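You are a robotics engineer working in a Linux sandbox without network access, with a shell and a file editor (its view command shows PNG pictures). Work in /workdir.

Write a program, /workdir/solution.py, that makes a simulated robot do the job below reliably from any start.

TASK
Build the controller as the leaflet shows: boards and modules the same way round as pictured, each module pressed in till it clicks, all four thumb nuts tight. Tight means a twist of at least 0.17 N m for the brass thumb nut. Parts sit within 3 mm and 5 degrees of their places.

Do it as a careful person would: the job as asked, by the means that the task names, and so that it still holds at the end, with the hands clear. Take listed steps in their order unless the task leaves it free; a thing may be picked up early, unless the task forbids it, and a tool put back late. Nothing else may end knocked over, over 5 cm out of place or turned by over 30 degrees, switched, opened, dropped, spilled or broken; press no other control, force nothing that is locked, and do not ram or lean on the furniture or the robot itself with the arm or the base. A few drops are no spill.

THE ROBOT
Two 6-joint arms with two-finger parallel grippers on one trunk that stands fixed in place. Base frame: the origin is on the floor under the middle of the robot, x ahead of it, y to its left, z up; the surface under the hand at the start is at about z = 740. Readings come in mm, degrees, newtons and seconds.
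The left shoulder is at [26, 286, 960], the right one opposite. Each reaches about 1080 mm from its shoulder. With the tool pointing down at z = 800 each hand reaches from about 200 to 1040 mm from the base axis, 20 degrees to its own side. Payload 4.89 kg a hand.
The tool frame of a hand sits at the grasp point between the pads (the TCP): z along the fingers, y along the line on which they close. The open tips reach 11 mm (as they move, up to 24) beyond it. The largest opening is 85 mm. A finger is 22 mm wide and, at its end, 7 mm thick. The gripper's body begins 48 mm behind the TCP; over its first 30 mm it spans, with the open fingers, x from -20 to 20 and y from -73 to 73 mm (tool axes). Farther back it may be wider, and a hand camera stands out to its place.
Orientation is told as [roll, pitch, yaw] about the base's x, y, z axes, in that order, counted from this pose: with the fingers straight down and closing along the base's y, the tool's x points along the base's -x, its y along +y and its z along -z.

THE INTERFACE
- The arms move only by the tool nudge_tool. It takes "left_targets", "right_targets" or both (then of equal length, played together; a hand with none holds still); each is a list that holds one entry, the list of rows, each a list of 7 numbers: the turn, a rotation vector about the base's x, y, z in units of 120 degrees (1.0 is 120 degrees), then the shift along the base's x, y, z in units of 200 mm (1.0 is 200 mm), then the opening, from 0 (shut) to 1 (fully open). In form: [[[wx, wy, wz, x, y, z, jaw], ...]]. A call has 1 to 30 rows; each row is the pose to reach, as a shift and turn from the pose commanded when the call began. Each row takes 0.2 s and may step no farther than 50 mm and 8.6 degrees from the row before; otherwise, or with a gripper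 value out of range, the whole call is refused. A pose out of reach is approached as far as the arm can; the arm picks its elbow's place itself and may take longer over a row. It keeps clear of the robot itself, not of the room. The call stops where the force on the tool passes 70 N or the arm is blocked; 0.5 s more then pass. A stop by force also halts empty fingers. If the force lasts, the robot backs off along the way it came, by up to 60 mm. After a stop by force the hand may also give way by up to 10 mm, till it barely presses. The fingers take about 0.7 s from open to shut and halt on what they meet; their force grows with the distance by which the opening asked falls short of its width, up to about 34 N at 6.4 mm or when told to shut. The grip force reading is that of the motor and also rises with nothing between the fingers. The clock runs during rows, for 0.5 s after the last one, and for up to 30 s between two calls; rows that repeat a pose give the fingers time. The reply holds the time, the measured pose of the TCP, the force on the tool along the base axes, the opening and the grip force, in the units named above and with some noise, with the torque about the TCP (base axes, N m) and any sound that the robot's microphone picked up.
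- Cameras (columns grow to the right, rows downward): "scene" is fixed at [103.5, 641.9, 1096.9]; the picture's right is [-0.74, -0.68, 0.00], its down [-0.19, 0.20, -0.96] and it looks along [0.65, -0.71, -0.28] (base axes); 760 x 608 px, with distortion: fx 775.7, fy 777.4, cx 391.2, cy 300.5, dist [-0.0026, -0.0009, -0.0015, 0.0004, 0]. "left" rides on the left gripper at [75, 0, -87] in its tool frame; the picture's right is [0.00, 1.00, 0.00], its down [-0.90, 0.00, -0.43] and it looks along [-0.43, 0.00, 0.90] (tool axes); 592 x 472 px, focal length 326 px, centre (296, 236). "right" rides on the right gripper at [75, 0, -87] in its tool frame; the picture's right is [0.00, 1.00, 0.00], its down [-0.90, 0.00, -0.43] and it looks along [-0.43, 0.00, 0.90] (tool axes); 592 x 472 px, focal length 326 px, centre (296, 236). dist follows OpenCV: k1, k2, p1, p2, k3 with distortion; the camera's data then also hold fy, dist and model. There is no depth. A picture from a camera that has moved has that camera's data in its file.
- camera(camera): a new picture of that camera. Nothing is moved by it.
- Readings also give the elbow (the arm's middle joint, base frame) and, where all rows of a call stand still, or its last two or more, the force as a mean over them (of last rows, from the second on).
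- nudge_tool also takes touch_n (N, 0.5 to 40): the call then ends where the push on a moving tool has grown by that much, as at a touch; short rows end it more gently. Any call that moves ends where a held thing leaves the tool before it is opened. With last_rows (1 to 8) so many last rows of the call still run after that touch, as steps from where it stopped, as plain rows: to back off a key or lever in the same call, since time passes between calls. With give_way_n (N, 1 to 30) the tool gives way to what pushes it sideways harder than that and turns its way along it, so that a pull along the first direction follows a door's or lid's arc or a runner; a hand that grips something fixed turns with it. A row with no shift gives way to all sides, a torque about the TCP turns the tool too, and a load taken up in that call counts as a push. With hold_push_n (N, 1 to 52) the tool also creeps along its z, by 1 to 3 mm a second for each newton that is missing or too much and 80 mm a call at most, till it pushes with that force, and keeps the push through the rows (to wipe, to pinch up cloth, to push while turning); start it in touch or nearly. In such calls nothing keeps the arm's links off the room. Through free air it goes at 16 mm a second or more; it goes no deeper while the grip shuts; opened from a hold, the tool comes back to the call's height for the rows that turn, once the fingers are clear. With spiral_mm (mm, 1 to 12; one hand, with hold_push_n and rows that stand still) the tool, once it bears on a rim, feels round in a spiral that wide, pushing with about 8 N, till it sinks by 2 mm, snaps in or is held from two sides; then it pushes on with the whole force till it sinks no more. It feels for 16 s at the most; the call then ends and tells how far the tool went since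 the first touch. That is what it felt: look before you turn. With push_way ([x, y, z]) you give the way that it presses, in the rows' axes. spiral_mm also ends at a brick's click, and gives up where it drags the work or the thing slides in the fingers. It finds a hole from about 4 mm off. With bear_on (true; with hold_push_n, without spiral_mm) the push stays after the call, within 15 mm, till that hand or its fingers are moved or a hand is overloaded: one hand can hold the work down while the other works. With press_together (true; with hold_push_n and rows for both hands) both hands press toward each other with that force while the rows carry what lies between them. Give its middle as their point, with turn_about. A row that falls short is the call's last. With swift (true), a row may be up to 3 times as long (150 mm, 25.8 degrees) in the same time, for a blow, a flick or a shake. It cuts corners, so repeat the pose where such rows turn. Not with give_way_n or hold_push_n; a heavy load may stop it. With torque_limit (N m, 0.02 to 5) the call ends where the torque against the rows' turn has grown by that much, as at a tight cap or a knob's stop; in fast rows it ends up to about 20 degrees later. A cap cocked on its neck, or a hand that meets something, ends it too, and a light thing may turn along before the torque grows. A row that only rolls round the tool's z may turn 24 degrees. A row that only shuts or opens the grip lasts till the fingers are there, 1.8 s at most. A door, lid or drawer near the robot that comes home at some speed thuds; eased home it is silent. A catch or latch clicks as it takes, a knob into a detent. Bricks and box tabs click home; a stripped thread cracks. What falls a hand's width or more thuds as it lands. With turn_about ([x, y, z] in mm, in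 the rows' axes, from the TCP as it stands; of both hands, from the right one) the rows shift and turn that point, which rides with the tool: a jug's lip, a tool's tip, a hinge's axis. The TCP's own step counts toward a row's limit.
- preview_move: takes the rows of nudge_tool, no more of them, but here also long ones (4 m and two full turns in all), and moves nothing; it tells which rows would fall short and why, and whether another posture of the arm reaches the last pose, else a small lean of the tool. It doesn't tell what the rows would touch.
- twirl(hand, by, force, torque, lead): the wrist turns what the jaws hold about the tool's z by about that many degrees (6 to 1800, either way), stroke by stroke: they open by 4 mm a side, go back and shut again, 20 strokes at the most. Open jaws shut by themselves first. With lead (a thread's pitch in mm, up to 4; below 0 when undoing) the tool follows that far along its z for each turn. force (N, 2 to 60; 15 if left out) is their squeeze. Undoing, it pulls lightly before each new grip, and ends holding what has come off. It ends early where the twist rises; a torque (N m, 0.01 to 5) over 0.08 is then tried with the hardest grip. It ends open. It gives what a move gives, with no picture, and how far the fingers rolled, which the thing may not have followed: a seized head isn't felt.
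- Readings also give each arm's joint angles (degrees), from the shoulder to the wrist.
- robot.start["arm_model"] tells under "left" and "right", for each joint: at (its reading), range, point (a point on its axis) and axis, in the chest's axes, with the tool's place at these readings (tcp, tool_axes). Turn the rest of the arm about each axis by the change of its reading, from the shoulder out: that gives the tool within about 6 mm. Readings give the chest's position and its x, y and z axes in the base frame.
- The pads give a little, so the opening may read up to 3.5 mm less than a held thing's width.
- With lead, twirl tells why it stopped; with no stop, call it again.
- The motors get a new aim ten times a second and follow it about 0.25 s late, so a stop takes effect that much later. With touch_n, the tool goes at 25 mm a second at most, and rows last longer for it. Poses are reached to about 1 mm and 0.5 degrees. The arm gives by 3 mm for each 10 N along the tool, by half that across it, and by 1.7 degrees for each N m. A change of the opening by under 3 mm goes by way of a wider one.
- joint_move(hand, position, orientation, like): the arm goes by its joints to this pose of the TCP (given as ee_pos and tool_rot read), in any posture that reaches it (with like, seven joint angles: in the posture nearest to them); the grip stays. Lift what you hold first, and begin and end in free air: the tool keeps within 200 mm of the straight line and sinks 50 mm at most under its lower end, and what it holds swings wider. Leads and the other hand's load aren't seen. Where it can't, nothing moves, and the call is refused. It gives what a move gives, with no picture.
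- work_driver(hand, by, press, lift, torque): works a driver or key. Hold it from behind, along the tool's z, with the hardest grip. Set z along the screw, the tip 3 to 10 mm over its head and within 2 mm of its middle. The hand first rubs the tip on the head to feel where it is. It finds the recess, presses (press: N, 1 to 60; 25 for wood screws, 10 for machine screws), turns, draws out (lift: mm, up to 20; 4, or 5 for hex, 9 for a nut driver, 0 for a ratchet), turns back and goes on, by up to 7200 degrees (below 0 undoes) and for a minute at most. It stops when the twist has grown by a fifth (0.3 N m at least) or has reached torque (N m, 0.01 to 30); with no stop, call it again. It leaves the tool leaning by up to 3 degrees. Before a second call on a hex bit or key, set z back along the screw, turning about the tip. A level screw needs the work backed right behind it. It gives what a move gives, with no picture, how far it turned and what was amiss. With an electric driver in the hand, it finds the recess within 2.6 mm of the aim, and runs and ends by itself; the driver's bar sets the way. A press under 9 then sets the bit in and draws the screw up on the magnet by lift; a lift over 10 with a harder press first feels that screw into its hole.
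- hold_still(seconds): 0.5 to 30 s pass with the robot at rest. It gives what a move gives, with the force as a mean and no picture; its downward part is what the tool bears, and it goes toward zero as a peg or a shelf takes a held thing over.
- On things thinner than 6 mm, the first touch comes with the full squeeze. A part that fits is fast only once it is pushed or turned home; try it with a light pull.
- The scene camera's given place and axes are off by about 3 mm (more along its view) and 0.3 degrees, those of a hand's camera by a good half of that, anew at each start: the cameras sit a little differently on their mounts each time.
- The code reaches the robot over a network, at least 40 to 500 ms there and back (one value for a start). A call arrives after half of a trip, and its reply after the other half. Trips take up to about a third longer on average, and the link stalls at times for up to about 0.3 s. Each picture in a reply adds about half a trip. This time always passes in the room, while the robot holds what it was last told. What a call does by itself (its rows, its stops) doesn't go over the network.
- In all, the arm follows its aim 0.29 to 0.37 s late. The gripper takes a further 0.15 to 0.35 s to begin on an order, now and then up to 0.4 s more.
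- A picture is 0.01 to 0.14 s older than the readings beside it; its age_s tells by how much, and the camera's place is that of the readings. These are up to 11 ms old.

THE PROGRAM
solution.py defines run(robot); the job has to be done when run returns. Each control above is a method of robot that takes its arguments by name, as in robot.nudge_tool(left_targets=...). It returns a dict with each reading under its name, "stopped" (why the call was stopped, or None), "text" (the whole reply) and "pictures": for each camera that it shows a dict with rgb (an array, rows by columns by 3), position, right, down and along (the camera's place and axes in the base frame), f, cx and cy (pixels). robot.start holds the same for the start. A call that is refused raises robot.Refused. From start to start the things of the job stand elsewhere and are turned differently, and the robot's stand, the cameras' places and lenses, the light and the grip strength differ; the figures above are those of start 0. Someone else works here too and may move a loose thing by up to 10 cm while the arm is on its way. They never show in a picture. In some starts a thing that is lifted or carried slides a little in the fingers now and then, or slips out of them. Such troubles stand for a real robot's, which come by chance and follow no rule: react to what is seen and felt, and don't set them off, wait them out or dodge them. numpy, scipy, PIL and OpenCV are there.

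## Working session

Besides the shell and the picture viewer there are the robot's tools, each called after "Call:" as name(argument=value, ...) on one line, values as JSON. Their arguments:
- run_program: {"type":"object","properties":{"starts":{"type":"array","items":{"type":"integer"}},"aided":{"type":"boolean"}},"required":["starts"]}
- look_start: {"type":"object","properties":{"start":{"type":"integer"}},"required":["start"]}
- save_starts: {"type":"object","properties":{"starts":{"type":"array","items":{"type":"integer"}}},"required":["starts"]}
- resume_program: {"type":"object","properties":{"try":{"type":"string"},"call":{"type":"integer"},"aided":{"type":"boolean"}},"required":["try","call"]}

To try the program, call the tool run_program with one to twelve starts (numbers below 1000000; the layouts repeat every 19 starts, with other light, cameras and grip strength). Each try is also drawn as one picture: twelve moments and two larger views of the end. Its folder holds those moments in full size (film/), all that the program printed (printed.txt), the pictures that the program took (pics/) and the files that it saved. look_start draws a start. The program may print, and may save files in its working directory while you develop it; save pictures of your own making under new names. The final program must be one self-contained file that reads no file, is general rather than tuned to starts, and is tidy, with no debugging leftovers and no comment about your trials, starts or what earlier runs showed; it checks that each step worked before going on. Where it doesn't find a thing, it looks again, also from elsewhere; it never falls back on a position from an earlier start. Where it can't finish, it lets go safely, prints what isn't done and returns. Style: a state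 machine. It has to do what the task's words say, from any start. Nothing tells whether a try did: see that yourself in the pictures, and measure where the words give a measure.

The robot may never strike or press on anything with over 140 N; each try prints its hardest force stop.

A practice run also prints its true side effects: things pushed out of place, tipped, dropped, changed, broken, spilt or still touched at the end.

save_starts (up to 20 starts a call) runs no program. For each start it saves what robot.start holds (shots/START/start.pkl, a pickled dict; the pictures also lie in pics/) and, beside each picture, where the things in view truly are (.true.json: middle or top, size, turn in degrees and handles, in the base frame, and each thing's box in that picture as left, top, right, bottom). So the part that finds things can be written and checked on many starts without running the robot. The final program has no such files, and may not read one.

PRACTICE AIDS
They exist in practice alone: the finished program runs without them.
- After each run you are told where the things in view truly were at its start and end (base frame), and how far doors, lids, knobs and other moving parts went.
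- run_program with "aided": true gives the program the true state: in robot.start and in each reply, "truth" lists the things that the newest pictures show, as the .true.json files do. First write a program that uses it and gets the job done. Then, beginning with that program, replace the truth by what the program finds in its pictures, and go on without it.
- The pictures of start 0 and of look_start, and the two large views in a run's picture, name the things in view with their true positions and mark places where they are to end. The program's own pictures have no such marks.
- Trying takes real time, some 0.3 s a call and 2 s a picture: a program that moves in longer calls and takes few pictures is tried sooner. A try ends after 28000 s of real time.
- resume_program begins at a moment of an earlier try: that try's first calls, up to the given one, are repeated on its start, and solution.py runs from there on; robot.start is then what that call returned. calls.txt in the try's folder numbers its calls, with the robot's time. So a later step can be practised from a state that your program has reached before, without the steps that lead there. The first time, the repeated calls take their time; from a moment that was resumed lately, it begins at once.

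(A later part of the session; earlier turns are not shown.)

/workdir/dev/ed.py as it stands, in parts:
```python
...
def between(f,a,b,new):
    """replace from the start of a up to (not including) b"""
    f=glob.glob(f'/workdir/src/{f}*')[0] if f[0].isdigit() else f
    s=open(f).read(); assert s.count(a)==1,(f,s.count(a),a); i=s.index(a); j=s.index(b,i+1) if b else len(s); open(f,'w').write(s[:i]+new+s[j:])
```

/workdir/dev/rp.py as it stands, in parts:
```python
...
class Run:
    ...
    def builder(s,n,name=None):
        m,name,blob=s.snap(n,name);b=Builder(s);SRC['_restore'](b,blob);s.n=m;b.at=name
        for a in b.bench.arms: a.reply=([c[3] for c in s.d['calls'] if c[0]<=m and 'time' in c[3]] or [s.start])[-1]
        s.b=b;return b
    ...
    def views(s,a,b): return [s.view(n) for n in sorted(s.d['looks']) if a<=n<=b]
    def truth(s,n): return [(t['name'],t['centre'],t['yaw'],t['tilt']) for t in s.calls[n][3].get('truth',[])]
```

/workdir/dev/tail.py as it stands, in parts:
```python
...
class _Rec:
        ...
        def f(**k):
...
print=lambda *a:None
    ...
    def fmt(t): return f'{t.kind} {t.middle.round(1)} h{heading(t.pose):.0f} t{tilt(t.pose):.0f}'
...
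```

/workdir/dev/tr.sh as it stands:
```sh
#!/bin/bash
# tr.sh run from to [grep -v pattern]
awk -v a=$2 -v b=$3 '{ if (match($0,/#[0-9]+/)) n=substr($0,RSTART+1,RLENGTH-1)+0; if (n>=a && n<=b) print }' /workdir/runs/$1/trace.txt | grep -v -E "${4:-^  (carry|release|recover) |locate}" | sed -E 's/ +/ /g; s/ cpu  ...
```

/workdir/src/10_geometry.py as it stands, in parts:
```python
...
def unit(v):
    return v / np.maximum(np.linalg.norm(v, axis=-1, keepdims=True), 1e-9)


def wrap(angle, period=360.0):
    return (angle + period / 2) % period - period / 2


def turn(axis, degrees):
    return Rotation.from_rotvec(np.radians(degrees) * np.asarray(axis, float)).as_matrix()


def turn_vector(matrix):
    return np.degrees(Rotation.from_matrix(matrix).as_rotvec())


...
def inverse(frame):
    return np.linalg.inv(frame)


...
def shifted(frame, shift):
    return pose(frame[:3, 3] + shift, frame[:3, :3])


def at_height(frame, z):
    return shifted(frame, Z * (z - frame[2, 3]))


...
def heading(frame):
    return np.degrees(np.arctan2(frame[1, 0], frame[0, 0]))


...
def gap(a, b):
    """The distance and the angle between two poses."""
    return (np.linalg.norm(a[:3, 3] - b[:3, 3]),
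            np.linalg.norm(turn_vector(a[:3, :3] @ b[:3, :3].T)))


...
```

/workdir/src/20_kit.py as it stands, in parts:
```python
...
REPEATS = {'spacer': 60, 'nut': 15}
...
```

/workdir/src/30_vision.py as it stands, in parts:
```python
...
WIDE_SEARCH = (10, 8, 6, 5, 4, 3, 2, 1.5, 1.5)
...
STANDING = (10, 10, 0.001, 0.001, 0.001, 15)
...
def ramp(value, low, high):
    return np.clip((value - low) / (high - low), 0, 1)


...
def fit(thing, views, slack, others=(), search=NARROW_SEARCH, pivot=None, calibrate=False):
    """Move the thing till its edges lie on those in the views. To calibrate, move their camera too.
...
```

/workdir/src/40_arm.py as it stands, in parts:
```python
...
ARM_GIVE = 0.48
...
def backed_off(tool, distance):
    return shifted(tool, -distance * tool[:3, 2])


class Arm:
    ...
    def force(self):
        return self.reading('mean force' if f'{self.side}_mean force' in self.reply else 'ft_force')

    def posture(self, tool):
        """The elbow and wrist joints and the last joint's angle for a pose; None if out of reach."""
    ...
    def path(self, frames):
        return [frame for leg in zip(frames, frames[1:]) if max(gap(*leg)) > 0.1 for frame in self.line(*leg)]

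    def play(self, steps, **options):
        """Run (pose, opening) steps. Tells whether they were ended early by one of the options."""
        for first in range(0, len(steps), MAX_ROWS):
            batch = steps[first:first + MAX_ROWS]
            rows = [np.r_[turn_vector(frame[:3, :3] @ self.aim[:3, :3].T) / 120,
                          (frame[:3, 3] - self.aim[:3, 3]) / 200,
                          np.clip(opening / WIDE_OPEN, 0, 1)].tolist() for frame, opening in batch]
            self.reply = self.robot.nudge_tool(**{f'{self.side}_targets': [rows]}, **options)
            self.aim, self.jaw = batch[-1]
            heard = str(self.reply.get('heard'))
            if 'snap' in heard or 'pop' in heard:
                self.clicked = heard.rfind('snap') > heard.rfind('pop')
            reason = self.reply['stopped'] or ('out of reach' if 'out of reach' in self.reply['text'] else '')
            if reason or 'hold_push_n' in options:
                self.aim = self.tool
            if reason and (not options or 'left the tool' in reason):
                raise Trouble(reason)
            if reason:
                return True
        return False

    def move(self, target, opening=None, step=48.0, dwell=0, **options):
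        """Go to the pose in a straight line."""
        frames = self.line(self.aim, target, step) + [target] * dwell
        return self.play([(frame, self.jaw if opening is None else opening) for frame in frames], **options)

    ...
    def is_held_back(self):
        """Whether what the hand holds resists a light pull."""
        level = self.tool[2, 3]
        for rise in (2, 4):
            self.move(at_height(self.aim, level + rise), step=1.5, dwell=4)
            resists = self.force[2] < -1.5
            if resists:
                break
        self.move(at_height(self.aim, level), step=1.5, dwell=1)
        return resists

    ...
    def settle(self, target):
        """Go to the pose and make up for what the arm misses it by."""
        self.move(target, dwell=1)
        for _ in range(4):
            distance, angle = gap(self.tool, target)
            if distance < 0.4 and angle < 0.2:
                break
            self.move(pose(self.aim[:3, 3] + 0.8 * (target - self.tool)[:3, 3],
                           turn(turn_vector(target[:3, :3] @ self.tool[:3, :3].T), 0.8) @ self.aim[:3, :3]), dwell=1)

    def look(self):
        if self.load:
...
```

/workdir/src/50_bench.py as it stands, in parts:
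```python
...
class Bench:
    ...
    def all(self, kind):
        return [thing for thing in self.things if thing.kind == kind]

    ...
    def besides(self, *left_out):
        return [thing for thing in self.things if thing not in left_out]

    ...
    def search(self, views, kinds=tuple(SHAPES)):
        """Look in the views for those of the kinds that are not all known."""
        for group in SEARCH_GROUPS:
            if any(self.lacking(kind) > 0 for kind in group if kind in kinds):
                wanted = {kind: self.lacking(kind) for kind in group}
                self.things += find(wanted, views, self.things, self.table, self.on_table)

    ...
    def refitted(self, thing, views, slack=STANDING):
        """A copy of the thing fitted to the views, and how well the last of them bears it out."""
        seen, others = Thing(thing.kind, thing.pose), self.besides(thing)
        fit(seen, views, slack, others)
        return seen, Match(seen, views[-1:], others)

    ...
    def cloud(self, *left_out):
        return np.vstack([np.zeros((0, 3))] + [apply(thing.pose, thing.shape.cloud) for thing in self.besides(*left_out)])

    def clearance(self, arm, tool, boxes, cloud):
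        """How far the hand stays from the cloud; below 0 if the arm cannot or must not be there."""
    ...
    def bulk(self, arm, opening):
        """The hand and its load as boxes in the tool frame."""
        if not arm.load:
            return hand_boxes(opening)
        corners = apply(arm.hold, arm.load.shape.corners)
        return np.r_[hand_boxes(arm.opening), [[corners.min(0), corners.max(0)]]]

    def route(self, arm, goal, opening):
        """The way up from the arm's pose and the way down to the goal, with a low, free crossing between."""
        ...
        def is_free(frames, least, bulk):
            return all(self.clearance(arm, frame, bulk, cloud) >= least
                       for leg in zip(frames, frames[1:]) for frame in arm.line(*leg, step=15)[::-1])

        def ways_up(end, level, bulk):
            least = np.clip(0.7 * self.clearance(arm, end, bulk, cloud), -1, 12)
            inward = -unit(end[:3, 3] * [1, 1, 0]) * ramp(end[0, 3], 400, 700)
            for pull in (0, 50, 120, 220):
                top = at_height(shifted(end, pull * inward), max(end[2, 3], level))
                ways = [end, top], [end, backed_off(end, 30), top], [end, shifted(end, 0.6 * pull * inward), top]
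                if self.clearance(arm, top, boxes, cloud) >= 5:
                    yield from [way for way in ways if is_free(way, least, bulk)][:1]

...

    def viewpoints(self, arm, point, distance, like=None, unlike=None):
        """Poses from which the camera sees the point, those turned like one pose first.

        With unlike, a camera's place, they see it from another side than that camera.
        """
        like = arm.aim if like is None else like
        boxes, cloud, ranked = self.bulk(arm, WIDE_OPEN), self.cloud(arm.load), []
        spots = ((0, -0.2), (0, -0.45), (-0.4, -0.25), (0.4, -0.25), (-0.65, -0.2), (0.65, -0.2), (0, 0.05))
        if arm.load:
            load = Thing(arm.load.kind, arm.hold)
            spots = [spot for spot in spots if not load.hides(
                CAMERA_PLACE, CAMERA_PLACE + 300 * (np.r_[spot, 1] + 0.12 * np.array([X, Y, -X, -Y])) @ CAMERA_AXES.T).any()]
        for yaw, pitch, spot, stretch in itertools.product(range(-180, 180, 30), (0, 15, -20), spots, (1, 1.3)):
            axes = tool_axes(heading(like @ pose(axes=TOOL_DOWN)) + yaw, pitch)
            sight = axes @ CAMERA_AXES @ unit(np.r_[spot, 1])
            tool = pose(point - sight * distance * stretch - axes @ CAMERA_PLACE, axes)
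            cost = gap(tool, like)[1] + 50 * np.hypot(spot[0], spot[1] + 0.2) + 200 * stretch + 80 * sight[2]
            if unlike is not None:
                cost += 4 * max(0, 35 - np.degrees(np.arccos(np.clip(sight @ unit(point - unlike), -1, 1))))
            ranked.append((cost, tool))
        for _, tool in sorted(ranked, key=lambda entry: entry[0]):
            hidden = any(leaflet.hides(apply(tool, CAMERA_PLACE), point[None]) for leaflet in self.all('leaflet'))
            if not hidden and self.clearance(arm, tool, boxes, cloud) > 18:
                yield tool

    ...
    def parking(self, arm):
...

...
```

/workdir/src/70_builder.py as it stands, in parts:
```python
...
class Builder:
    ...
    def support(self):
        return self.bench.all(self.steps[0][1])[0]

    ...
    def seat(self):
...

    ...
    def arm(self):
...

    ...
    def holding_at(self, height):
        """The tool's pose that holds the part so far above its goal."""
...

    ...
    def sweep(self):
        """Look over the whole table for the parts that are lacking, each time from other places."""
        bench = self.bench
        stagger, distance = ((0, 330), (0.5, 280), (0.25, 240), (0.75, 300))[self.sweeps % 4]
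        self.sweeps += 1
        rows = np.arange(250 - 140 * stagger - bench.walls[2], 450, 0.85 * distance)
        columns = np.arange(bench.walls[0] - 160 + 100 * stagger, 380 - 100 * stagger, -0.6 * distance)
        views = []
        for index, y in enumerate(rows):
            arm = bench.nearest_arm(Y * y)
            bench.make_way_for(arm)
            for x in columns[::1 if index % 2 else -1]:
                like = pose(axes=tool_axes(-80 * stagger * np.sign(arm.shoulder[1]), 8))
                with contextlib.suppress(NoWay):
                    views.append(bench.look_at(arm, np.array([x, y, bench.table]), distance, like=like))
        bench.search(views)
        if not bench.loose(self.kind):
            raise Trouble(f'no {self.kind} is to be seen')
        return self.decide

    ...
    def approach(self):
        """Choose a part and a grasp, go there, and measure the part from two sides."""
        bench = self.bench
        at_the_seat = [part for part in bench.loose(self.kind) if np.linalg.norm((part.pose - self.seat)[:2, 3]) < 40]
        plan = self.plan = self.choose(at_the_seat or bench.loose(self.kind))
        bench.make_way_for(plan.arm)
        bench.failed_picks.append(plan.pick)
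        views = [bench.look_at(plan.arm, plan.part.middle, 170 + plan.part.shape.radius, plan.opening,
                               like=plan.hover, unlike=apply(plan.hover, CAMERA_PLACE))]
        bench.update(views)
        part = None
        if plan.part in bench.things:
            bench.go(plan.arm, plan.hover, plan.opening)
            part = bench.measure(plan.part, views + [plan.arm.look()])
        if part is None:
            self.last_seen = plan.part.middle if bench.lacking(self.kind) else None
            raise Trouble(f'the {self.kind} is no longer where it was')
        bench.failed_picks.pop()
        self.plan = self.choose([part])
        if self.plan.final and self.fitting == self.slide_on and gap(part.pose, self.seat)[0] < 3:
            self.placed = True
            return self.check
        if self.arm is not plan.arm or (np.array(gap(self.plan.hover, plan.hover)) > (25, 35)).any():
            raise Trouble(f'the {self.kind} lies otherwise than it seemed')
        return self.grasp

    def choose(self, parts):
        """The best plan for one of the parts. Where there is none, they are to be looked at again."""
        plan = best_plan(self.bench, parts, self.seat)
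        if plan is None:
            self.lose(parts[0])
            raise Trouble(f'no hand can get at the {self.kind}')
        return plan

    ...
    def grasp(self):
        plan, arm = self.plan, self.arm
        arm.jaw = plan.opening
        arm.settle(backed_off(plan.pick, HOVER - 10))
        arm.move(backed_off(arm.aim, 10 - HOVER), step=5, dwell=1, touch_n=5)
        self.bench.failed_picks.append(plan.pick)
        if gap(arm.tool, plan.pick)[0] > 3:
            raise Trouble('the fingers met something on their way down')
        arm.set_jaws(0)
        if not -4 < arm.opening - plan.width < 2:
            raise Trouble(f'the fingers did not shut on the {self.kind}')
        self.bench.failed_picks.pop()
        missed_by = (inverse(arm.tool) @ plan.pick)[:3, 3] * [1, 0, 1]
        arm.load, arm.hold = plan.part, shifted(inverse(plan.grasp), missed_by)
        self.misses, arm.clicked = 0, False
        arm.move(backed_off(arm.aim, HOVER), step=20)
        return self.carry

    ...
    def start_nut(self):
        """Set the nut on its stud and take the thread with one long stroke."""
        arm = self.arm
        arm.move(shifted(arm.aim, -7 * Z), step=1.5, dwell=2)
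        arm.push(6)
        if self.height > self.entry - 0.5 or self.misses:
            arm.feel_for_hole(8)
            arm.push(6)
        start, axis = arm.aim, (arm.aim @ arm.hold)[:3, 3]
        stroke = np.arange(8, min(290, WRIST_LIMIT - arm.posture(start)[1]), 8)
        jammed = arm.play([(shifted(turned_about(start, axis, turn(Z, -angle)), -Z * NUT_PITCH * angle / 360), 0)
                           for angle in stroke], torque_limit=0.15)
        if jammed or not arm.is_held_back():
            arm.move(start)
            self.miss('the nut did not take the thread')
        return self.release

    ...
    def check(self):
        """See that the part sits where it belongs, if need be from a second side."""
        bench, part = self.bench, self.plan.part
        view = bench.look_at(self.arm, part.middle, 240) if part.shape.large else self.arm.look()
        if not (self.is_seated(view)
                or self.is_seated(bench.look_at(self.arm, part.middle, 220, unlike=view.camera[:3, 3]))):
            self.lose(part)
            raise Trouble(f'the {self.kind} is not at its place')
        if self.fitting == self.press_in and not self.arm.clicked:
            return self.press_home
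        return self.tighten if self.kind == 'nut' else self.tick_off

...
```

```bash
cd /workdir && cat src/30_*
```

```text
# ---------------------------------------------------------------------------
# Seeing. Things are found by their paints and measured by their edges.
# ---------------------------------------------------------------------------

# The hue of each vivid paint, how far it may stray, and its least saturation.
VIVID = {'red': (-4, 19, 0.09), 'blue': (-143, 19, 0.085), 'green': (145, 38, 0.06), 'purple': (-95, 24, 0.05),
         'yellow': (47, 14, 0.135), 'orange': (30, 24, 0.11), 'gold': (50, 22, 0.085)}
WOOD_TINT = np.array([1.1, 1.04, 0.86])
# How much a matching pixel counts: the dull paints are found all over the room.
PAINT_WEIGHTS = np.array([{'black': 0.6, 'metal': 0.35, 'grey': 0.35, 'silver': 1.5, 'orange': 2}.get(paint, 1)
                          for paint in PAINTS])
WIDE_SEARCH = (10, 8, 6, 5, 4, 3, 2, 1.5, 1.5)
NARROW_SEARCH = (5, 4, 3, 2, 1.5, 1.5)
FINE_SEARCH = (3, 2, 1.5, 1.5)
# How far a fit may plausibly move a thing: along x, y, z (mm) and about them (degrees).
LEVEL = (10, 10, 5, 0.001, 0.001, 15)
LOOSE = (10, 10, 6, 8, 8, 15)
STANDING = (10, 10, 0.001, 0.001, 0.001, 15)
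PART_IN_HAND = (0.001, 1, 3, 0.001, 1, 0.001)
BOARD_IN_HAND = (1, 1, 1, 0.1, 1, 0.1)
MOUNT_SLACK = (1.5, 1.5, 2.5, 0.15, 0.15, 0.15)
# The quality of a match from which on no better one is looked for.
SURE = 0.55


def ramp(value, low, high):
    return np.clip((value - low) / (high - low), 0, 1)


def paint_likeness(rgb):
    """For each pixel and paint, from 0 to 1. The colours are relative to the light around."""
    red, green, blue = cv2.split(rgb)
    light = (red + green + blue) / 3
    saturation, hue = cv2.cartToPolar(red - (green + blue) / 2, 0.866 * (green - blue), angleInDegrees=True)
    saturation /= 3 * light + 0.25
    like = {paint: ramp(np.abs(wrap(hue - middle)), 1.25 * stray, 0.75 * stray)
            * ramp(saturation, 0.75 * least, 1.25 * least) for paint, (middle, stray, least) in VIVID.items()}
    warmth = saturation * np.cos(np.radians(hue - 45))
    like['black'] = np.maximum(ramp(light, 0.82, 0.55) * ramp(saturation, 0.11, 0.06), ramp(light, 0.48, 0.38))
    like['metal'] = ramp(light, 0.5, 0.75) * ramp(saturation, 0.08, 0.05) * ramp(warmth, 0.05, 0.025)
    like['grey'] = ramp(light, 0.55, 0.75) * ramp(saturation, 0.09, 0.06) * ramp(warmth, 0.005, -0.012)
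    ground = cv2.morphologyEx(light, cv2.MORPH_OPEN, np.ones((7, 7)))
    like['solder'] = cv2.dilate(ramp(light - ground, 0.07, 0.18) * ramp(ground, 0.85, 0.65), np.ones((3, 3)))
    like['silver'] = (ramp(light - cv2.erode(light, np.ones((19, 19))), 0.3, 0.5) * ramp(light, 0.7, 0.9)
                      * ramp(saturation, 0.06, 0.035))
    like['wood'] = ramp(warmth, 0.015, 0.03) * ramp(saturation, 0.14, 0.11) * ramp(saturation - warmth, 0.02, 0.01)
    return np.dstack([like[paint] for paint in PAINTS]).astype(np.float16)


class Thing:
    """Something in the room, where it was seen last."""

    def __init__(self, kind, where, shape=None):
        self.kind, self.pose, self.shape = kind, where, shape or SHAPES[kind]
        self.match = None

    @property
    def middle(self):
        return apply(self.pose, self.shape.middle)

    @property
    def bottom(self):
        return apply(self.pose, self.shape.corners)[:, 2].min()

    @property
    def nearest_rest(self):
        return max(self.shape.rests, key=self.pose[2, :3].dot)

    def hides(self, eye, points):
        return self.shape.cast(apply(inverse(self.pose), eye), (points - eye) @ self.pose[:3, :3])[0] < 0.985


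class View:
    """A picture from a hand's camera, evened out for colour cast and light."""

    def __init__(self, picture, hand, mount_error):
        self.hand, self.mount_error = hand, mount_error
        axes = np.column_stack([picture['right'], picture['down'], picture['along']])
        self.given = pose(picture['position'], Rotation.from_matrix(axes).as_matrix())
        self.focal, self.centre = picture['f'], np.array([picture['cx'], picture['cy']]) - 0.5
        self.size = np.array(picture['rgb'].shape[1::-1])
        self.free = ~self.silhouette([(hand, prism) for prism in hand.shape.prisms], 3)
        self.rgb = self.evened(cv2.GaussianBlur(np.asarray(picture['rgb'], np.float32), (0, 0), 0.6))
        self.paints = paint_likeness(self.rgb)

    def evened(self, rgb):
        """The hand is taken for neutral black and the warm part of the room for wood."""
        small, free = rgb[4::8, 4::8], self.free[4::8, 4::8]
        dark, room = np.percentile(small[~free], 30, axis=0), small[free]
        warmth = (room[:, 0] - room[:, 2]) / (room.sum(1) + 30)
        wood = room[(warmth > 0.02) & (warmth < 0.13) & (room[:, 1] > room[:, 2]) & (room.max(1) < 250)]
        gain = np.ones(3)
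        if len(wood) > 0.1 * len(room):
            wood = np.median(wood[wood.sum(1) >= np.median(wood.sum(1))], axis=0)
            gain = (wood.mean() * WOOD_TINT - dark.mean()) / (wood - dark).clip(10)
        light = np.where(free, small.mean(2), np.median(room)).astype(np.uint8)
        light = cv2.GaussianBlur(cv2.medianBlur(light, 19).astype(np.float32), (0, 0), 3).clip(20)
        return (((rgb - dark) * gain + dark.mean()) / cv2.resize(light, self.size)[..., None]).astype(np.float32)

    @property
    def camera(self):
        return self.given @ self.mount_error

    def project(self, points):
        local = apply(inverse(self.camera), points)
        return self.focal * local[..., :2] / local[..., 2:].clip(5) + self.centre

    def rays(self, pixels):
        return np.c_[(np.atleast_2d(pixels) - self.centre) / self.focal,
                     np.ones(len(np.atleast_2d(pixels)))] @ self.camera[:3, :3].T

    def on_level(self, pixels, z):
        eye, rays = self.camera[:3, 3], self.rays(pixels)
        return eye + rays * (z - eye[2]) / rays[:, 2:].clip(None, -0.05)

    def silhouette(self, prisms, margin):
        """The pixels that (thing, prism) pairs cover."""
        mask = np.zeros(self.size[::-1], np.uint8)
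        for thing, prism in prisms:
            outline = self.project(apply(thing.pose, prism.corners)).round().astype(np.int32)
            cv2.fillConvexPoly(mask, cv2.convexHull(outline), 1)
        return cv2.dilate(mask, np.ones((2 * margin + 1,) * 2)) > 0

    def shows(self, points, others=()):
        """Which points are in the picture, and behind neither the hand nor the other things."""
        pixels, eye = self.project(points), self.camera[:3, 3]
        shown = ((pixels > 4) & (pixels < self.size - 5)).all(1)
        ways = unit(points - eye)
        for other in (self.hand, *others):
            middle = other.middle - eye
            behind = shown & (middle @ middle - (ways @ middle) ** 2 < other.shape.radius ** 2)
            if behind.any():
                shown[behind] = ~other.hides(eye, points[behind])
        return shown

    def render(self, thing, stride):
        """The pixels on a grid that the thing covers, with their paints and their places in the room."""
        outline = self.project(apply(thing.pose, thing.shape.corners)).clip(-100, self.size + 100) // stride
        axes = [np.arange(low, high + 2, dtype=int) * stride for low, high in zip(outline.min(0), outline.max(0))]
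        pixels = np.stack(np.meshgrid(*axes), -1).reshape(-1, 2)
        eye, rays = self.camera[:3, 3], self.rays(pixels)
        depth, face = thing.shape.cast(apply(inverse(thing.pose), eye), rays @ thing.pose[:3, :3])
        met = face >= 0
        return pixels[met], thing.shape.paints[face[met]], eye + rays[met] * depth[met, None]

    def scale(self, point):
        """Pixels for each mm at that point."""
        return self.focal / max(apply(inverse(self.camera), point)[2], 60)

    def edges(self, thing, reach, others):
        """The thing's edge points, their normals in the picture, how far off the seen edge is, and how clear."""
        index, paints = thing.shape.edges(apply(inverse(thing.pose), self.camera[:3, 3]))
        points = apply(thing.pose, thing.shape.points[index])
        shown = self.shows(points, others)
        points, paints = points[shown], paints[shown]
        if not len(points):
            return points, np.zeros((0, 2)), np.zeros(0), np.zeros(0)
        pixels = self.project(points)
        ways = unit(self.project(points + 0.1 * thing.shape.ways[index[shown]] @ thing.pose[:3, :3].T) - pixels)
        normals = ways[:, ::-1] * [-1, 1]
        steps = np.arange(-reach - 2, reach + 2.1, 0.5)
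        line = (pixels[:, None] + steps[:, None] * normals[:, None]).clip(0, self.size - 1)
        colours = cv2.remap(self.rgb, line.astype(np.float32), None, cv2.INTER_CUBIC)
        slope = np.linalg.norm(colours[:, 2:] - colours[:, :-2], axis=2)
        before, slope, after, steps = slope[:, 2:-4], slope[:, 3:-3], slope[:, 4:-2], steps[4:-4]
        columns, rows = line.round().astype(int).transpose(2, 0, 1)
        change = np.zeros_like(slope)
        for paint, sign in ((paints[:, :1], 1), (paints[:, 1:], -1)):
            like = self.paints[rows, columns, paint] * (paint >= 0)
            change += sign * (like[:, :-8] - like[:, 8:]) / (paints >= 0).sum(1, keepdims=True).clip(1)
        clear = (slope >= before) * (slope > after) * ramp(slope, 0.02, 0.14) * (0.3 + 0.7 * change).clip(0.02)
        best = np.arange(len(points)), (clear * slope ** 0.3 * np.exp(-(steps / reach) ** 2)).argmax(1)
        bend = (before - 2 * slope + after)[best].clip(None, -1e-6)
        return points, normals, steps[best[1]] + ((before - after)[best] / bend).clip(-1, 1) / 4, clear[best]


def fit(thing, views, slack, others=(), search=NARROW_SEARCH, pivot=None, calibrate=False):
    """Move the thing till its edges lie on those in the views. To calibrate, move their camera too.

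    The slack counts along and about the axes of the pivot, a pose; by default that is the thing's middle.
    """
    pivot = pose(thing.middle) if pivot is None else pivot
    undo, axes = inverse(thing.pose), np.eye(12)
    axes[:6, :6] = np.kron(np.eye(2), pivot[:3, :3])
    stiffness = axes @ np.diag(1 / np.r_[slack, MOUNT_SLACK] ** 2) @ axes.T
    for reach in search:
        moved, matrix, error = thing.pose @ undo, stiffness.copy(), views[0].mount_error
        centre = apply(moved, pivot[:3, 3])
        pull = -stiffness @ np.r_[centre - pivot[:3, 3], turn_vector(moved[:3, :3]),
                                  error[:3, 3] * calibrate, turn_vector(error[:3, :3]) * calibrate]
        for view in views:
            points, normals, offsets, clear = view.edges(thing, reach, others)
            local = apply(inverse(view.camera), points)
            across = view.focal / local[:, 2:] * np.c_[normals, -(normals * local[:, :2]).sum(1) / local[:, 2]]
            outward = across @ view.camera[:3, :3].T
            rates = np.c_[outward, np.radians(np.cross(points - centre, outward)),
                          np.c_[across, np.radians(np.cross(local, across))] * -float(calibrate)]
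            weights = clear / (1 + (offsets / (0.35 * reach)) ** 2)
            matrix += rates.T @ (rates * weights[:, None])
            pull += rates.T @ (weights * offsets)
        step = np.linalg.solve(matrix, pull)
        thing.pose = shifted(turned_about(thing.pose, centre, turn(step[3:6], 1)), step[:3])
        error[:] = error @ pose(step[6:9], turn(step[9:], 1))


class Match:
    """How well views bear out a thing's pose: by its paints and by its edges, each from 0 to 1."""

    def __init__(self, thing, views, others=()):
        areas, agreed = np.zeros((2, len(PAINTS)))
        found, self.looks = [0.0], 0.0
        for view in views:
            scale = view.scale(thing.middle)
            stride = int(scale * thing.shape.size.max() / 70) + 1
            pixels, paints, points = view.render(thing, stride)
            shown = view.shows(points, others)
            if shown.sum() < 20:
                continue
            like = view.paints[pixels[shown, 1], pixels[shown, 0], paints[shown]]
            areas += np.bincount(paints[shown], None, len(PAINTS)) * (stride / scale) ** 2
            agreed += np.bincount(paints[shown], like, len(PAINTS)) * (stride / scale) ** 2
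            _, _, offsets, clear = view.edges(thing, 2, others)
            found += list(ramp(clear, 0.05, 0.25) * ramp(np.abs(offsets), 1.8, 0.6))
            self.looks += shown.mean()
        shares = np.sqrt(areas) * PAINT_WEIGHTS
        self.paints = np.exp(shares @ np.log((agreed / areas.clip(1e-6)).clip(0.15)) / max(shares.sum(), 1e-6))
        self.edges = np.mean(found)
        self.quality = self.paints * self.edges * min(1.0, 0.7 + 0.2 * self.looks)
        if agreed[PAINTS.index('black')] > 0.97 * agreed.sum():
            self.quality *= 0.55
        self.score = self.edges * PAINT_WEIGHTS @ (agreed - 0.4 * areas) / max(self.looks, 0.5)
        key = PAINTS.index(KEY_PAINTS[thing.kind])
        self.good = self.quality > 0.27 and self.looks > 0.3 and agreed[key] >= 0.45 * areas[key]
        self.confirms = self.good or self.edges > 0.65


def patches(view, paint, known, large):
    """The patches of a paint that no known thing accounts for: (cut off, -area, their pixels, view)."""
    mask = ((view.paints[..., PAINTS.index(paint)] > 0.5) & view.free & ~accounted(view, paint, known)).astype(np.uint8)
    if paint in ('black', 'grey'):
        mask = cv2.morphologyEx(mask, cv2.MORPH_OPEN, np.ones((5, 5)))
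    count, labels, stats, _ = cv2.connectedComponentsWithStats(cv2.dilate(mask, np.ones((5, 5))))
    inner = cv2.erode(view.free.astype(np.uint8), np.ones((5, 5)), borderValue=0)
    result = []
    for label in range(1, count):
        left, top, width, height, _ = stats[label]
        window = np.s_[top:top + height, left:left + width]
        pixels = np.argwhere((labels[window] == label) & (mask[window] > 0))[:, ::-1] + [left, top]
        if len(pixels) > (120 if large else 35):
            result.append((not inner[pixels[:, 1], pixels[:, 0]].all(), -len(pixels), pixels, view))
    return result


def accounted(view, paint, known):
    """The pixels where the known things explain that paint. Parts may lie on the large ones."""
    alike = (paint, 'gold') if paint == 'yellow' else (paint,)
    return view.silhouette([(thing, prism) for thing in known for index, prism in enumerate(thing.shape.prisms)
                            if not thing.shape.large or thing.kind == 'leaflet' or prism.paint in alike
                            or index and paint not in VIVID], 4)


def floor_under(point, known, table):
    """The height of what a part at that point would lie on."""
    floors = [table]
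    for thing in known:
        plate = thing.shape.prisms[0]
        place = apply(inverse(thing.pose), point)[:2]
        if thing.shape.large and thing.kind != 'leaflet' and (np.abs(place) < plate.outline.max(0)).all():
            floors.append(apply(thing.pose, [*place, plate.high])[2])
    return max(floors)


def resting_ways(kind, toppled):
    """The orientations in which a kind may lie about."""
    if kind == 'leaflet':
        return [turn(Z, yaw) @ turn(X, LEAFLET_SLOPE) for yaw in range(-150, -29, 5)]
    leans = [np.eye(3)]
    if toppled:
        leans = [turn_onto(up, Z) for up in SHAPES[kind].rests if up[2] < 0.9]
        leans = {'spacer': [turn(X, 90)], 'nut': [turn(X, angle) for angle in (25, 90, 180)]}.get(kind, leans)
    step = 10 if SHAPES[kind].large else 20
    return [turn(Z, yaw) @ lean for lean in leans
            for yaw in range(0, REPEATS.get(kind, 360) if abs(lean[2, 2]) > 0.99 else 360, step)]


def guesses(kind, toppled, view, patch, floor):
    """Placings of a kind on that floor that would show the patch, as (score, thing)."""
    shape, centre, result = SHAPES[kind], patch.mean(0), []
    anchor = next(prism for prism in shape.prisms if prism.paint == KEY_PAINTS[kind]).corners.mean(0)
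    span = view.scale(view.on_level(centre, floor)[0]) * shape.size.max()
    stride = int(span / 50) + 1
    play = int(0.3 * span / stride)
    border = play + 100 // stride + 3
    weights = PAINT_WEIGHTS * np.where((np.array(PAINTS) == KEY_PAINTS[kind]) & (kind in ('base', 'leaflet')), 4, 1)
    evidence = {paint: np.pad((view.paints[::stride, ::stride, paint] - 0.4) * view.free[::stride, ::stride]
                              * weights[paint], border).astype(np.float32) for paint in set(shape.paints[:-1])}
    for axes in resting_ways(kind, toppled):
        level = floor + ((anchor - shape.corners) @ axes[2]).max()
        thing = Thing(kind, pose(view.on_level(centre, level)[0] - axes @ anchor, axes))
        pixels, paints, _ = view.render(thing, stride)
        if len(pixels) < 10:
            continue
        cells = pixels // stride + border
        low, high = cells.min(0), cells.max(0) + 1
        stencil = np.full((high - low)[::-1], -1)
        stencil[cells[:, 1] - low[1], cells[:, 0] - low[0]] = paints
        window = np.s_[low[1] - play:high[1] + play, low[0] - play:high[0] + play]
        _, score, _, place = cv2.minMaxLoc(sum(
            cv2.matchTemplate(evidence[paint][window], np.float32(stencil == paint), cv2.TM_CCORR)
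            for paint in np.unique(paints)))
        thing.pose[:3, 3] = view.on_level(centre + (np.array(place) - play) * stride, level)[0] - axes @ anchor
        if score > (0 if shape.large else 0.1 * weights[paints].sum()):
            result.append((score * stride ** 2, thing))
    return result


def likeliest(scored):
    """For each kind and way of resting, the few best guesses that differ from each other."""
    scored, chosen = sorted(scored, key=lambda entry: -entry[0]), []
    for score, thing in scored:
        rivals = [other for other in chosen
                  if other.kind == thing.kind and np.allclose(other.pose[2, :3], thing.pose[2, :3])]
        if (score > 0.55 * scored[0][0] and len(rivals) < (3 if tilt(thing.pose) < 1 or thing.shape.large else 2)
                and all(gap(thing.pose, other.pose)[1] > 45 for other in rivals)):
            chosen.append(thing)
    return chosen


def identify(kinds, view, patch, views, known, floor):
    """The thing that shows that patch, if it is of one of the kinds."""
    best, large = None, SHAPES[kinds[0]].large
    for toppled in (False, True):
        for thing in likeliest([guess for kind in kinds for guess in guesses(kind, toppled, view, patch, floor)]):
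            slack = LEVEL if thing.kind in FIXTURES else LOOSE
            probes = apply(thing.pose, thing.shape.points[::5])
            near = [other for other in views if other is not view and other.shows(probes).mean() > 0.25]
            near = [view] + sorted(near, key=lambda other: -other.scale(thing.middle))[:2]
            fit(thing, [view], slack, search=(16, 12, 10, 8) if large else ())
            fit(thing, near, slack, search=WIDE_SEARCH if large else NARROW_SEARCH)
            if not large and thing.bottom < floor - 2:
                sight = view.camera[:3, 3] - thing.middle
                thing.pose = shifted(thing.pose, sight * (floor - 2 - thing.bottom) / sight[2])
            thing.match = Match(thing, near, known)
            if thing.match.good and (best is None or thing.match.score > best.match.score * (1 + 0.2 * toppled)):
                best = thing
        if large or best and best.match.quality > SURE:
            break
    return best


def find(wanted, views, known, table, on_table):
    """What the views show besides the known things. Wanted: how many of each kind, all of one key paint."""
    kinds, found, tried = list(wanted), [], []
    paint, large = KEY_PAINTS[kinds[0]], SHAPES[kinds[0]].large
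    seen = [entry for view in views for entry in patches(view, paint, known, large)]
    for _, area, patch, view in sorted(seen, key=lambda entry: entry[:2]):
        sure = [thing for thing in found if thing.match.quality > SURE]
        if all(sum(thing.kind == kind for thing in sure) >= wanted[kind] for kind in kinds):
            break
        patch = patch[~accounted(view, paint, sure)[patch[:, 1], patch[:, 0]]]
        if len(patch) < max(35, -0.25 * area):
            continue
        floor = table + 2
        for height in () if large else (20, LOGIC_DECK + 10):
            under = floor_under(view.on_level(patch.mean(0), table + height)[0], known, table)
            floor = under if under > table + height - 25 else floor
        place = view.on_level(patch.mean(0), floor + 15)[0]
        shadow = paint == 'black' and not 250 < len(patch) / view.scale(place) ** 2 < 5000
        if on_table(place) and not shadow and sum(np.linalg.norm(other - place) < 20 for other in tried) < 2:
            tried.append(place)
            found += filter(None, [identify(kinds, view, patch, views, known + sure, floor)])
    kept = []
    for thing in sorted(found, key=lambda thing: -thing.match.quality):
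        spare = sum(other.kind == thing.kind for other in kept) >= wanted[thing.kind]
        if (all(np.linalg.norm(other.middle - thing.middle) > 14 for other in kept)
                and not (spare and (large or thing.match.quality < SURE))):
            kept.append(thing)
    return kept


def steady(thing, views, others, table):
    """Measure a loose part finely: lay it flat on its floor if it nearly is, and read a fuse's print."""
    slack, large = LOOSE, thing.shape.large
    if thing.kind in REPEATS and 45 < tilt(thing.pose) < 135:
        thing.pose = thing.pose @ pose(axes=turn(Z, np.degrees(np.arctan2(thing.pose[2, 1], thing.pose[2, 0]))))
    up = thing.pose[:3, :3] @ thing.nearest_rest
    if up[2] > np.cos(np.radians(1.5 if large else 6)):
        thing.pose, slack = turned_about(thing.pose, thing.middle, turn_onto(up, Z)), LEVEL
        fit(thing, views, slack, others, FINE_SEARCH)
        afloat = thing.bottom - floor_under(thing.middle, others, table)
        if afloat < (2 if large else 3.5):
            thing.pose, slack = shifted(thing.pose, -afloat * Z), STANDING
    fit(thing, views, slack, others, FINE_SEARCH)
    if thing.kind == 'fuse':
        spots = apply(thing.pose, np.c_[np.r_[FUSE_INK, -FUSE_INK], np.full(2 * len(FUSE_INK), thing.shape.size[2])])
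        inked, blank = sum(cv2.remap(view.rgb, np.float32([view.project(spots)]), None, cv2.INTER_CUBIC)
                           .reshape(2, -1).sum(1) * view.shows(spots, others).all() for view in views)
        if inked > blank:
            thing.pose = thing.pose @ pose(axes=turn(Z, 180))
```

```bash
cd /workdir && export OMP_NUM_THREADS=1 && cat > /tmp/e.py <<'E'
import sys;sys.path.insert(0,'/workdir')
from dev.ed import *
sub('40',"""            if reason or 'hold_push_n' in options:
                self.aim = self.tool
""","""            if reason or 'hold_push_n' in options:
                self.aim = shifted(self.tool, -Z * ARM_GIVE * self.force[2])
""")
sub('40',"""        for rise in (2, 4):
            self.move(at_height(self.aim, level + rise), step=1.5, dwell=4)
            resists = self.force[2] < -1.5
            if resists:
""","""        for rise in (2, 4, 6, 8):
            self.move(at_height(self.aim, level + rise), step=1.5, dwell=4)
            resists = self.force[2] < -1.5
            if resists or self.tool[2, 3] > level + 3:
""")
sub('40',"""turn(turn_vector(target[:3, :3] @ self.tool[:3, :3].T), 0.8) @ self.aim[:3, :3]), dwell=1)
""","""turn(turn_vector(target[:3, :3] @ self.tool[:3, :3].T), 0.8) @ self.aim[:3, :3]), dwell=1)
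        self.aim = self.tool
""")
sub('70',"""        if jammed or not arm.is_held_back():
            arm.move(start)
            self.miss""","""        if jammed:
            arm.move(start)
        if not arm.is_held_back():
            self.miss""")
sub('70',"""        if self.plan.final and self.fitting == self.slide_on and gap(part.pose, self.seat)[0] < 3:
""","""        if self.plan.final and self.is_set_on(part):
""")
sub('70',"""    def choose(self, parts):""",'''    def is_set_on(self, part):
        """Whether the part is on its seat already, so that it must not be lifted."""
        offset = inverse(self.seat) @ part.pose
        return (np.hypot(*offset[:2, 3]) < 3 and abs(wrap(heading(offset), REPEATS.get(self.kind, 360))) <= 30
                and offset[2, 3] < (3 if self.fitting == self.slide_on else self.entry + 2))

    def choose(self, parts):''')
sub('70',"""        if self.fitting == self.press_in and not self.arm.clicked:
""","""        if self.fitting == self.press_in and not any(arm.clicked for arm in bench.arms):
""")
sub('70',"""        self.misses, arm.clicked = 0, False
""","""        self.misses = 0
        for either in self.bench.arms:
            either.clicked = False
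""")
sub('70',"""        bench.search(views)
        if not bench.loose""","""        for tray in bench.all('tray'):
            tray.pose = at_height(tray.pose, bench.table)
            fit(tray, views, STANDING, bench.besides(tray), WIDE_SEARCH)
        bench.search(views)
        if not bench.loose""")
between('50',"        def ways_up(end, level, bulk):","    def viewpoints",'''        def ways_up(end, level, least, bulk):
            least = np.clip(0.7 * self.clearance(arm, end, bulk, cloud), -1, least)
            inward = -unit(end[:3, 3] * [1, 1, 0]) * ramp(end[0, 3], 400, 700)
            for pull, veer in ((0, 0), (50, 0), (120, 0), (60, 90), (60, -90), (220, 0)):
                shift = pull * turn(Z, veer) @ inward
                top = at_height(shifted(end, shift), max(end[2, 3], level))
                ways = [end, top], [end, backed_off(end, 30), top], [end, shifted(end, 0.6 * shift), top]
                if self.clearance(arm, top, boxes, cloud) >= 5:
                    yield from [way for way in ways if is_free(way, least, bulk)][:1]

        for least, height in itertools.product((12, 5), (70, 90, 112, 160)):
            level = self.table + height + hanging
            for out, back in itertools.product(ways_up(arm.aim, level, least, self.bulk(arm, arm.opening)),
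                                               ways_up(goal, level, least, self.bulk(arm, opening))):
                if is_free([out[-1], back[-1]], least, boxes):
                    return out, back[::-1]
        return None

''')
E
python /tmp/e.py; cat > /tmp/t.py <<'E'
import sys;sys.path.insert(0,'/workdir')
from dev.rp import *
r=Run('015_start14');b=r.builder(399,'carry');B=b.bench;a=b.arm
t0=time.time()
for tool in itertools.islice(B.viewpoints(a,(b.support.pose+b.plan.goal)[:3,3]/2,240,like=b.holding_at(30)),0,12,3):
    x=B.route(a,tool,0);print(x and [[f[:3,3].round() for f in w] for w in x],time.time()-t0)
r=Run('015_start22');b=r.builder(510,'carry');B=b.bench;a=b.arm
t0=time.time()
x=B.route(a,b.holding_at(20),0);print(b.holding_at(20)[:3,3],x and [[f[:3,3].round() for f in w] for w in x],time.time()-t0)
for s in (7,9,10,11,12,14,15,18,22,23):
    r=Run(f'015_start{s}');sn=[x for x in r.d['snaps'] if x[1]=='sweep'][0];n1=[x for x in r.d['snaps'] if x[1]=='approach'][0][0]
    b=r.builder(sn[0],'sweep');B=b.bench;V=r.views(sn[0]+1,n1)
    tr=[t for v in V for t in r.truth(v.n) if 'tray' in t[0]][:1]
    for tray in B.all('tray'):
        f0=fmt(tray);t0=time.time()
        tray.pose = at_height(tray.pose, B.table);fit(tray, V, STANDING, B.besides(tray), WIDE_SEARCH);print(s,f0,'->',fmt(tray),tr,round(time.time()-t0,1))
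    if not B.all('tray'): print(s,'no tray')
E
python /tmp/t.py
```

```text
[[array([ 875., -288.,  806.]), array([ 856., -345.,  838.])], [array([641., -63., 918.]), array([641., -63., 918.])]] 0.3079195022583008
[[array([ 875., -288.,  806.]), array([ 856., -345.,  838.])], [array([ 597., -139.,  905.]), array([ 597., -139.,  905.])]] 0.5349273681640625
[[array([ 875., -288.,  806.]), array([ 856., -345.,  838.])], [array([646., -56., 918.]), array([646., -56., 918.])]] 0.7758285999298096
[[array([ 875., -288.,  806.]), array([ 856., -345.,  840.])], [array([644., -64., 940.]), array([644., -64., 940.])]] 1.0110700130462646
[414.91   2.83 787.  ] [[array([ 863., -290.,  803.]), array([ 844., -347.,  862.])], [array([415.,   3., 862.]), array([415.,   3., 787.])]] 0.6300997734069824
7 tray [ 777.7 -198.5  750. ] h-90 t0 -> tray [ 777.3 -200.   751.3] h-90 t0 [] 0.4
9 tray [ 726.9 -199.6  754.4] h-90 t0 -> tray [ 728.3 -200.4  751.3] h-90 t0 [] 0.4
10 tray [ 697.9 -184.2  751.6] h-91 t0 -> tray [ 695.5 -185.6  751.3] h-91 t0 [] 0.3
11 tray [ 680.  -251.1  752.6] h-90 t0 -> tray [ 678.  -249.6  751.3] h-90 t0 [] 0.5
12 tray [ 626.8 -250.6  751.8] h-90 t0 -> tray [ 628.  -250.7  751.3] h-90 t0 [] 0.5
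14 tray [ 676.3 -252.7  751.2] h-90 t0 -> tray [ 678.  -249.5  751.3] h-90 t0 [] 0.5
15 tray [ 727.2 -200.9  754.4] h-90 t0 -> tray [ 728.4 -199.6  751.3] h-90 t0 [] 0.4
18 tray [ 729.  -248.   751.8] h-90 t0 -> tray [ 728.3 -249.4  751.3] h-90 t0 [] 0.4
22 tray [ 626.3 -252.2  752.4] h-102 t0 -> tray [ 627.9 -249.7  751.3] h-102 t0 [] 0.5
23 tray [ 780.1 -202.4  749.2] h-90 t0 -> tray [ 777.3 -199.3  751.3] h-90 t0 [] 0.5
```

```bash
cd /workdir && dev/tr.sh 015_start9 570 680 | head -50; echo ======; dev/tr.sh 015_start11 310 500 'XXX' | head -70
```

```text
 check #572 t=1603 off [0.2 0.4 -0.] err [0.6 -0.4 0.6] yaw -0.4 tilt 0.0/0
DONE 14 radio t=1603
 approach #573 t=1603 right processor [671.7 -264.8 757.4] h-33 t0 w19/33 final=True lean 0 cost 14.4 err [0.7 0.2 3.4] yaw -0.4 tilt 0.0/0
 grasp #577 t=1610 w 0.0
 !! TROUBLE grasp #584 the fingers did not shut on the processor
 approach #586 t=1626 right processor [670.5 -264.3 757.4] h-34 t0 w19/33 final=True lean 0 cost 16.5 err [0.5 0.7 3.4] yaw 0.1 tilt 0.0/0
 grasp #590 t=1634 w 0.2
 !! TROUBLE grasp #597 the fingers did not shut on the processor
 approach #599 t=1650 right processor [670.9 -264.4 757.4] h-34 t0 w19/33 final=True lean 0 cost 22.5 err [-0.1 0.6 3.4] yaw 0.0 tilt 0.0/0
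 grasp #603 t=1655 w 0.2
 !! TROUBLE grasp #610 the fingers did not shut on the processor
 approach #612 t=1671 right processor [672.9 -264. 757.4] h-32 t0 w19/33 final=True lean 0 cost 20.4 err [-0.1 -0. 3.4] yaw -0.5 tilt 0.0/0
 grasp #616 t=1680 w 0.0
 !! TROUBLE grasp #623 the fingers did not shut on the processor
 approach #625 t=1696 right processor [672.6 -263.8 757.4] h-34 t0 w19/33 final=True lean 0 cost 26.4 err [0.6 0.2 3.4] yaw 0.2 tilt 0.0/0
 grasp #629 t=1703 w 19.1
 hold #641 processor TAKEN d [-0. -0.5 3.1] r -0.2 m 0.93,0.74 before err [0.1 0.5 2.7] yaw -0.9 tilt 0.3/0 after err [0.6 0.5 -0.4] yaw -0.9 tilt 0.3/0
 press_in #646 t=1730 height -0.6 F [-0.36 -0.64 16.2]
 #648 nudge_tool stop=None heard=snap F=[2.8, -0.2, 7.6] w=19.1 at=[523.8, 19.6, 843.9] 
 check #652 t=1740 off [0.2 0.1 -0.] err [0.7 0.6 0.1] yaw -0.1 tilt 0.0/0
DONE 15 processor t=1740
 approach #653 t=1740 right plug [550.6 -215.5 752.3] h60 t0 w13/27 final=True lean 0 cost 9.5 err [0.6 0.5 0.3] yaw 0.5 tilt 0.0/0
 grasp #657 t=1746 w 12.8
 hold #669 plug d [0. 0.1 -0.2] r 0.2 m 0.81,0.83 before err [0.5 0.4 0.] yaw -0.7 tilt 0.3/0 after err [0.4 0.5 0.2] yaw -0.7 tilt 0.4/0
 press_in #674 t=1772 height -0.4 F [-2.87 -2.46 17.12]
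 #676 nudge_tool stop=None heard=snap F=[-2.5, -0.8, 7.9] w=12.8 at=[549.5, 57.6, 843.5] 
 check #680 t=1782 off [0.5 -0.2 0.] err [0.2 -0.1 0.1] yaw -0.6 tilt 0.0/0
======
 carry #317 t=582
 locate #319 base d [0.5 -1.4] -0.1 m 0.94,0.87,0.17 err [0.3 -1.7 3.8] yaw 0.2 tilt 0.0/0
 hold #321 logic board TAKEN d [-0.1 -0.9 0.2] r -0.2 m 0.84,0.85 before err [-0.4 -0.2 0.3] yaw -0.5 tilt 0.4/0 after err [-0.2 -1.2 0.1] yaw -0.2 tilt 0.2/0
 locate #321 base d [-0.5 0.4] 0.2 m 0.75,0.94,0.16 err [-0.1 -1.3 3.8] yaw 0.4 tilt 0.0/0
 slide_on #324 t=593 height -1.3 F [0.53 0.35 6.15]
 #327 SPIRAL stop=None heard=None F=[-2.4, 2.6, 7.3] w=23.7 at=[615.1, 2.9, 834.1] 
 release #327 t=616
 check #330 t=621 off [-2.4 2.5 -0.] err [0.4 -1.7 0.5] yaw -0.7 tilt 0.0/0
 !! TROUBLE check #334 the logic board is not at its place
 recover #334 t=626
 look_nearby #334 t=626 lacking {'logic board': 1} odd nut [743.1 -128.3 748.8] h-174 t32
 sweep #339 t=639 lacking {'logic board': 1} odd nut [743.1 -128.3 748.8] h-174 t32
 !! TROUBLE sweep #370 no logic board is to be seen
 recover #370 t=689
 sweep #370 t=689 lacking {'logic board': 1} odd nut [743.1 -128.3 748.8] h-174 t32
 !! TROUBLE sweep #410 no logic board is to be seen
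 recover #410 t=757
 sweep #410 t=757 lacking {} odd nut [743.1 -128.3 748.8] h-174 t32
 approach #442 t=814 right logic board [617.3 2.9 814.1] h93 t0 w24/38 final=True lean 0 cost 6.4 err [0.3 -0.1 0.1] yaw -0.3 tilt 0.0/0
 grasp #447 t=830 w 24.0
 carry #455 t=845
 locate #457 base d [-2.9 3.6] 2.6 m 0.49,0.82,0.17 err [-0. -0.7 3.8] yaw 0.1 tilt 0.0/0
 hold #459 logic board TAKEN d [0.2 0.2 -0.1] r 0.1 m 0.83,0.87 before err [0.5 0. 0.5] yaw -0.1 tilt 0.1/0 after err [0.3 0.3 0.6] yaw -0.1 tilt 0.0/0
 locate #459 base d [-0.1 0.5] 0.0 m 0.77,0.97,0.18 err [-0.1 -0.2 3.8] yaw 0.1 tilt 0.0/0
 slide_on #464 t=858 height -0.4 F [-1.2 -0.5 6.8]
 release #466 t=862
 check #469 t=867 off [0.9 -0.6 -0.] err [-0.4 -0.6 0.5] yaw -0.1 tilt 0.0/0
DONE 9 logic board t=870
 approach #471 t=870 right nut [502.4 -136.9 746.4] h-7 t0 w24/38 final=True lean 0 cost 8.6 err [-124.6 49.1 -3.6] yaw 2.5 tilt 0.0/0
 grasp #475 t=879 w 0.0
 !! TROUBLE grasp #482 the fingers did not shut on the nut
 recover #482 t=893
 approach #484 t=896 right nut [452.3 -100.7 746.4] h-6 t0 w24/38 final=True lean 0 cost 8.8 err [-174.7 85.3 -3.6] yaw 3.4 tilt 0.0/0
 grasp #488 t=905 w 23.7
 carry #496 t=920
 locate #498 base d [0.2 -0.2] 0.0 m 0.91,0.91,0.10 err [0.1 -0.3 3.8] yaw 0.1 tilt 0.0/0
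 hold #500 nut d [0. -0.8 0.4] r 0.3 m 0.76,0.55 before err [-50.2 115.5 93.7] yaw -2.9 tilt 0.2/0 after err [-49.9 116.2 93.3] yaw -2.9 tilt 0.4/0
 locate #500 base d [-0.1 0.3] 0.0 m 0.91,0.94,0.11 err [0. -0. 3.8] yaw 0.1 tilt 0.0/0
```

```bash
cd /workdir && export OMP_NUM_THREADS=1 && dev/tr.sh 015_start7 400 440 | head -14; cat > /tmp/t.py <<'E'
import sys;sys.path.insert(0,'/workdir')
from dev.rp import *
r=Run('015_start7');b=r.builder(433);B=b.bench;print(b.at,B.walls)
for a in B.arms:
    print(a.side,a.aim.round(2),a.posture(a.aim),a.load)
    print(B.clearance(a,a.aim,B.bulk(a,a.opening),B.cloud(a.load)), B.route(a,B.parking(a),30) is not None)
r=Run('015_start11');b=r.builder(330,'check');B=b.bench
for v in r.views(331,334):
    part=b.plan.part;part.pose=at_height(b.plan.goal,b.seat[2,3])
    seen,m=B.refitted(part,[v]);part.pose=seen.pose;print(fmt(seen),fm(m))
    s2,m=B.refitted(b.support,[v]);print(fmt(b.support),fmt(s2),fm(m),[t for t in r.truth(v.n) if 'base' in t[0] or 'board' in t[0]])
E
python /tmp/t.py
```

```text
 hold #405 nut d [-0. -0.3 -0.8] r -0.0 m 0.81,0.58 before err [-0.6 -0.3 -0.5] yaw -4.1 tilt 0.2/2 after err [-0.5 -0.5 0.3] yaw -4.1 tilt 0.3/2
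 set_down #410 t=704 height 0.1 F [-0.1 -0.5 1.2]
 #411 nudge_tool stop=touch heard=None F=[-0.1, -0.5, 1.2] w=23.6 at=[498.4, -0.6, 768.4] 
 approach #414 t=710 left nut [499.5 1.7 746.4] h-0 t0 w24/38 final=True lean 0 cost 8.5 err [-0.5 1.7 0.4] yaw -5.5 tilt 0.0/0
 grasp #419 t=721 w 23.7
 !! TROUBLE carry #433 there is no free way for the left arm
 !! TROUBLE carry #437 there is no free way for the left arm
 !! TROUBLE carry #440 there is no free way for the left arm
recover [1142.  621.  594.]
left [[   0.47   -0.88    0.    707.72]
 [  -0.88   -0.47    0.     27.11]
 [   0.      0.     -1.   1047.53]
 [   0.      0.      0.      1.  ]] (array([[ 296.94,  328.86, 1300.69],
       [ 662.57,  188.05, 1289.66],
       [ 614.43,   63.04, 1289.66],
       [ 707.72,   27.11, 1289.66]]), np.float64(-139.08848053464442)) <Thing object at 0x7f0f26b72c10>
30.0 True
right [[  -1.      0.      0.    380.  ]
 [   0.      1.      0.   -335.92]
 [   0.      0.     -1.   1049.9 ]
 [   0.      0.      0.      1.  ]] (array([[-123.85, -390.18, 1341.9 ],
       [ 259.94, -452.22, 1292.  ],
       [ 281.32, -319.97, 1292.  ],
       [ 380.  , -335.92, 1292.  ]]), np.float64(-9.183510087276947)) None
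30.0 True
logic board [617.6   1.5 814.5] h93 t0 (0.81,0.91,looks 0.99,q 0.66,s 6070,True)
base [616.9  -1.3 778.8] h90 t0 base [615.7  -0.4 778.8] h91 t0 (0.82,0.44,looks 0.13,q 0.26,s 434,False) [('controller base', [614.0, 3.0, 775.0], 93.0, 0), ('power board', [615.0, 2.0, 771.0], 93.0, 0), ('logic board', [617.0, 3.0, 814.0], 93.0, 0)]
logic board [617.4   1.3 814.5] h92 t0 (0.81,0.72,looks 0.79,q 0.50,s 4530,True)
base [616.9  -1.3 778.8] h90 t0 base [613.6   1.3 778.8] h93 t0 (0.92,0.90,looks 0.17,q 0.61,s 1148,False) [('controller base', [614.0, 3.0, 775.0], 93.0, 0), ('power board', [615.0, 2.0, 771.0], 93.0, 0), ('logic board', [617.0, 3.0, 814.0], 93.0, 0)]
```

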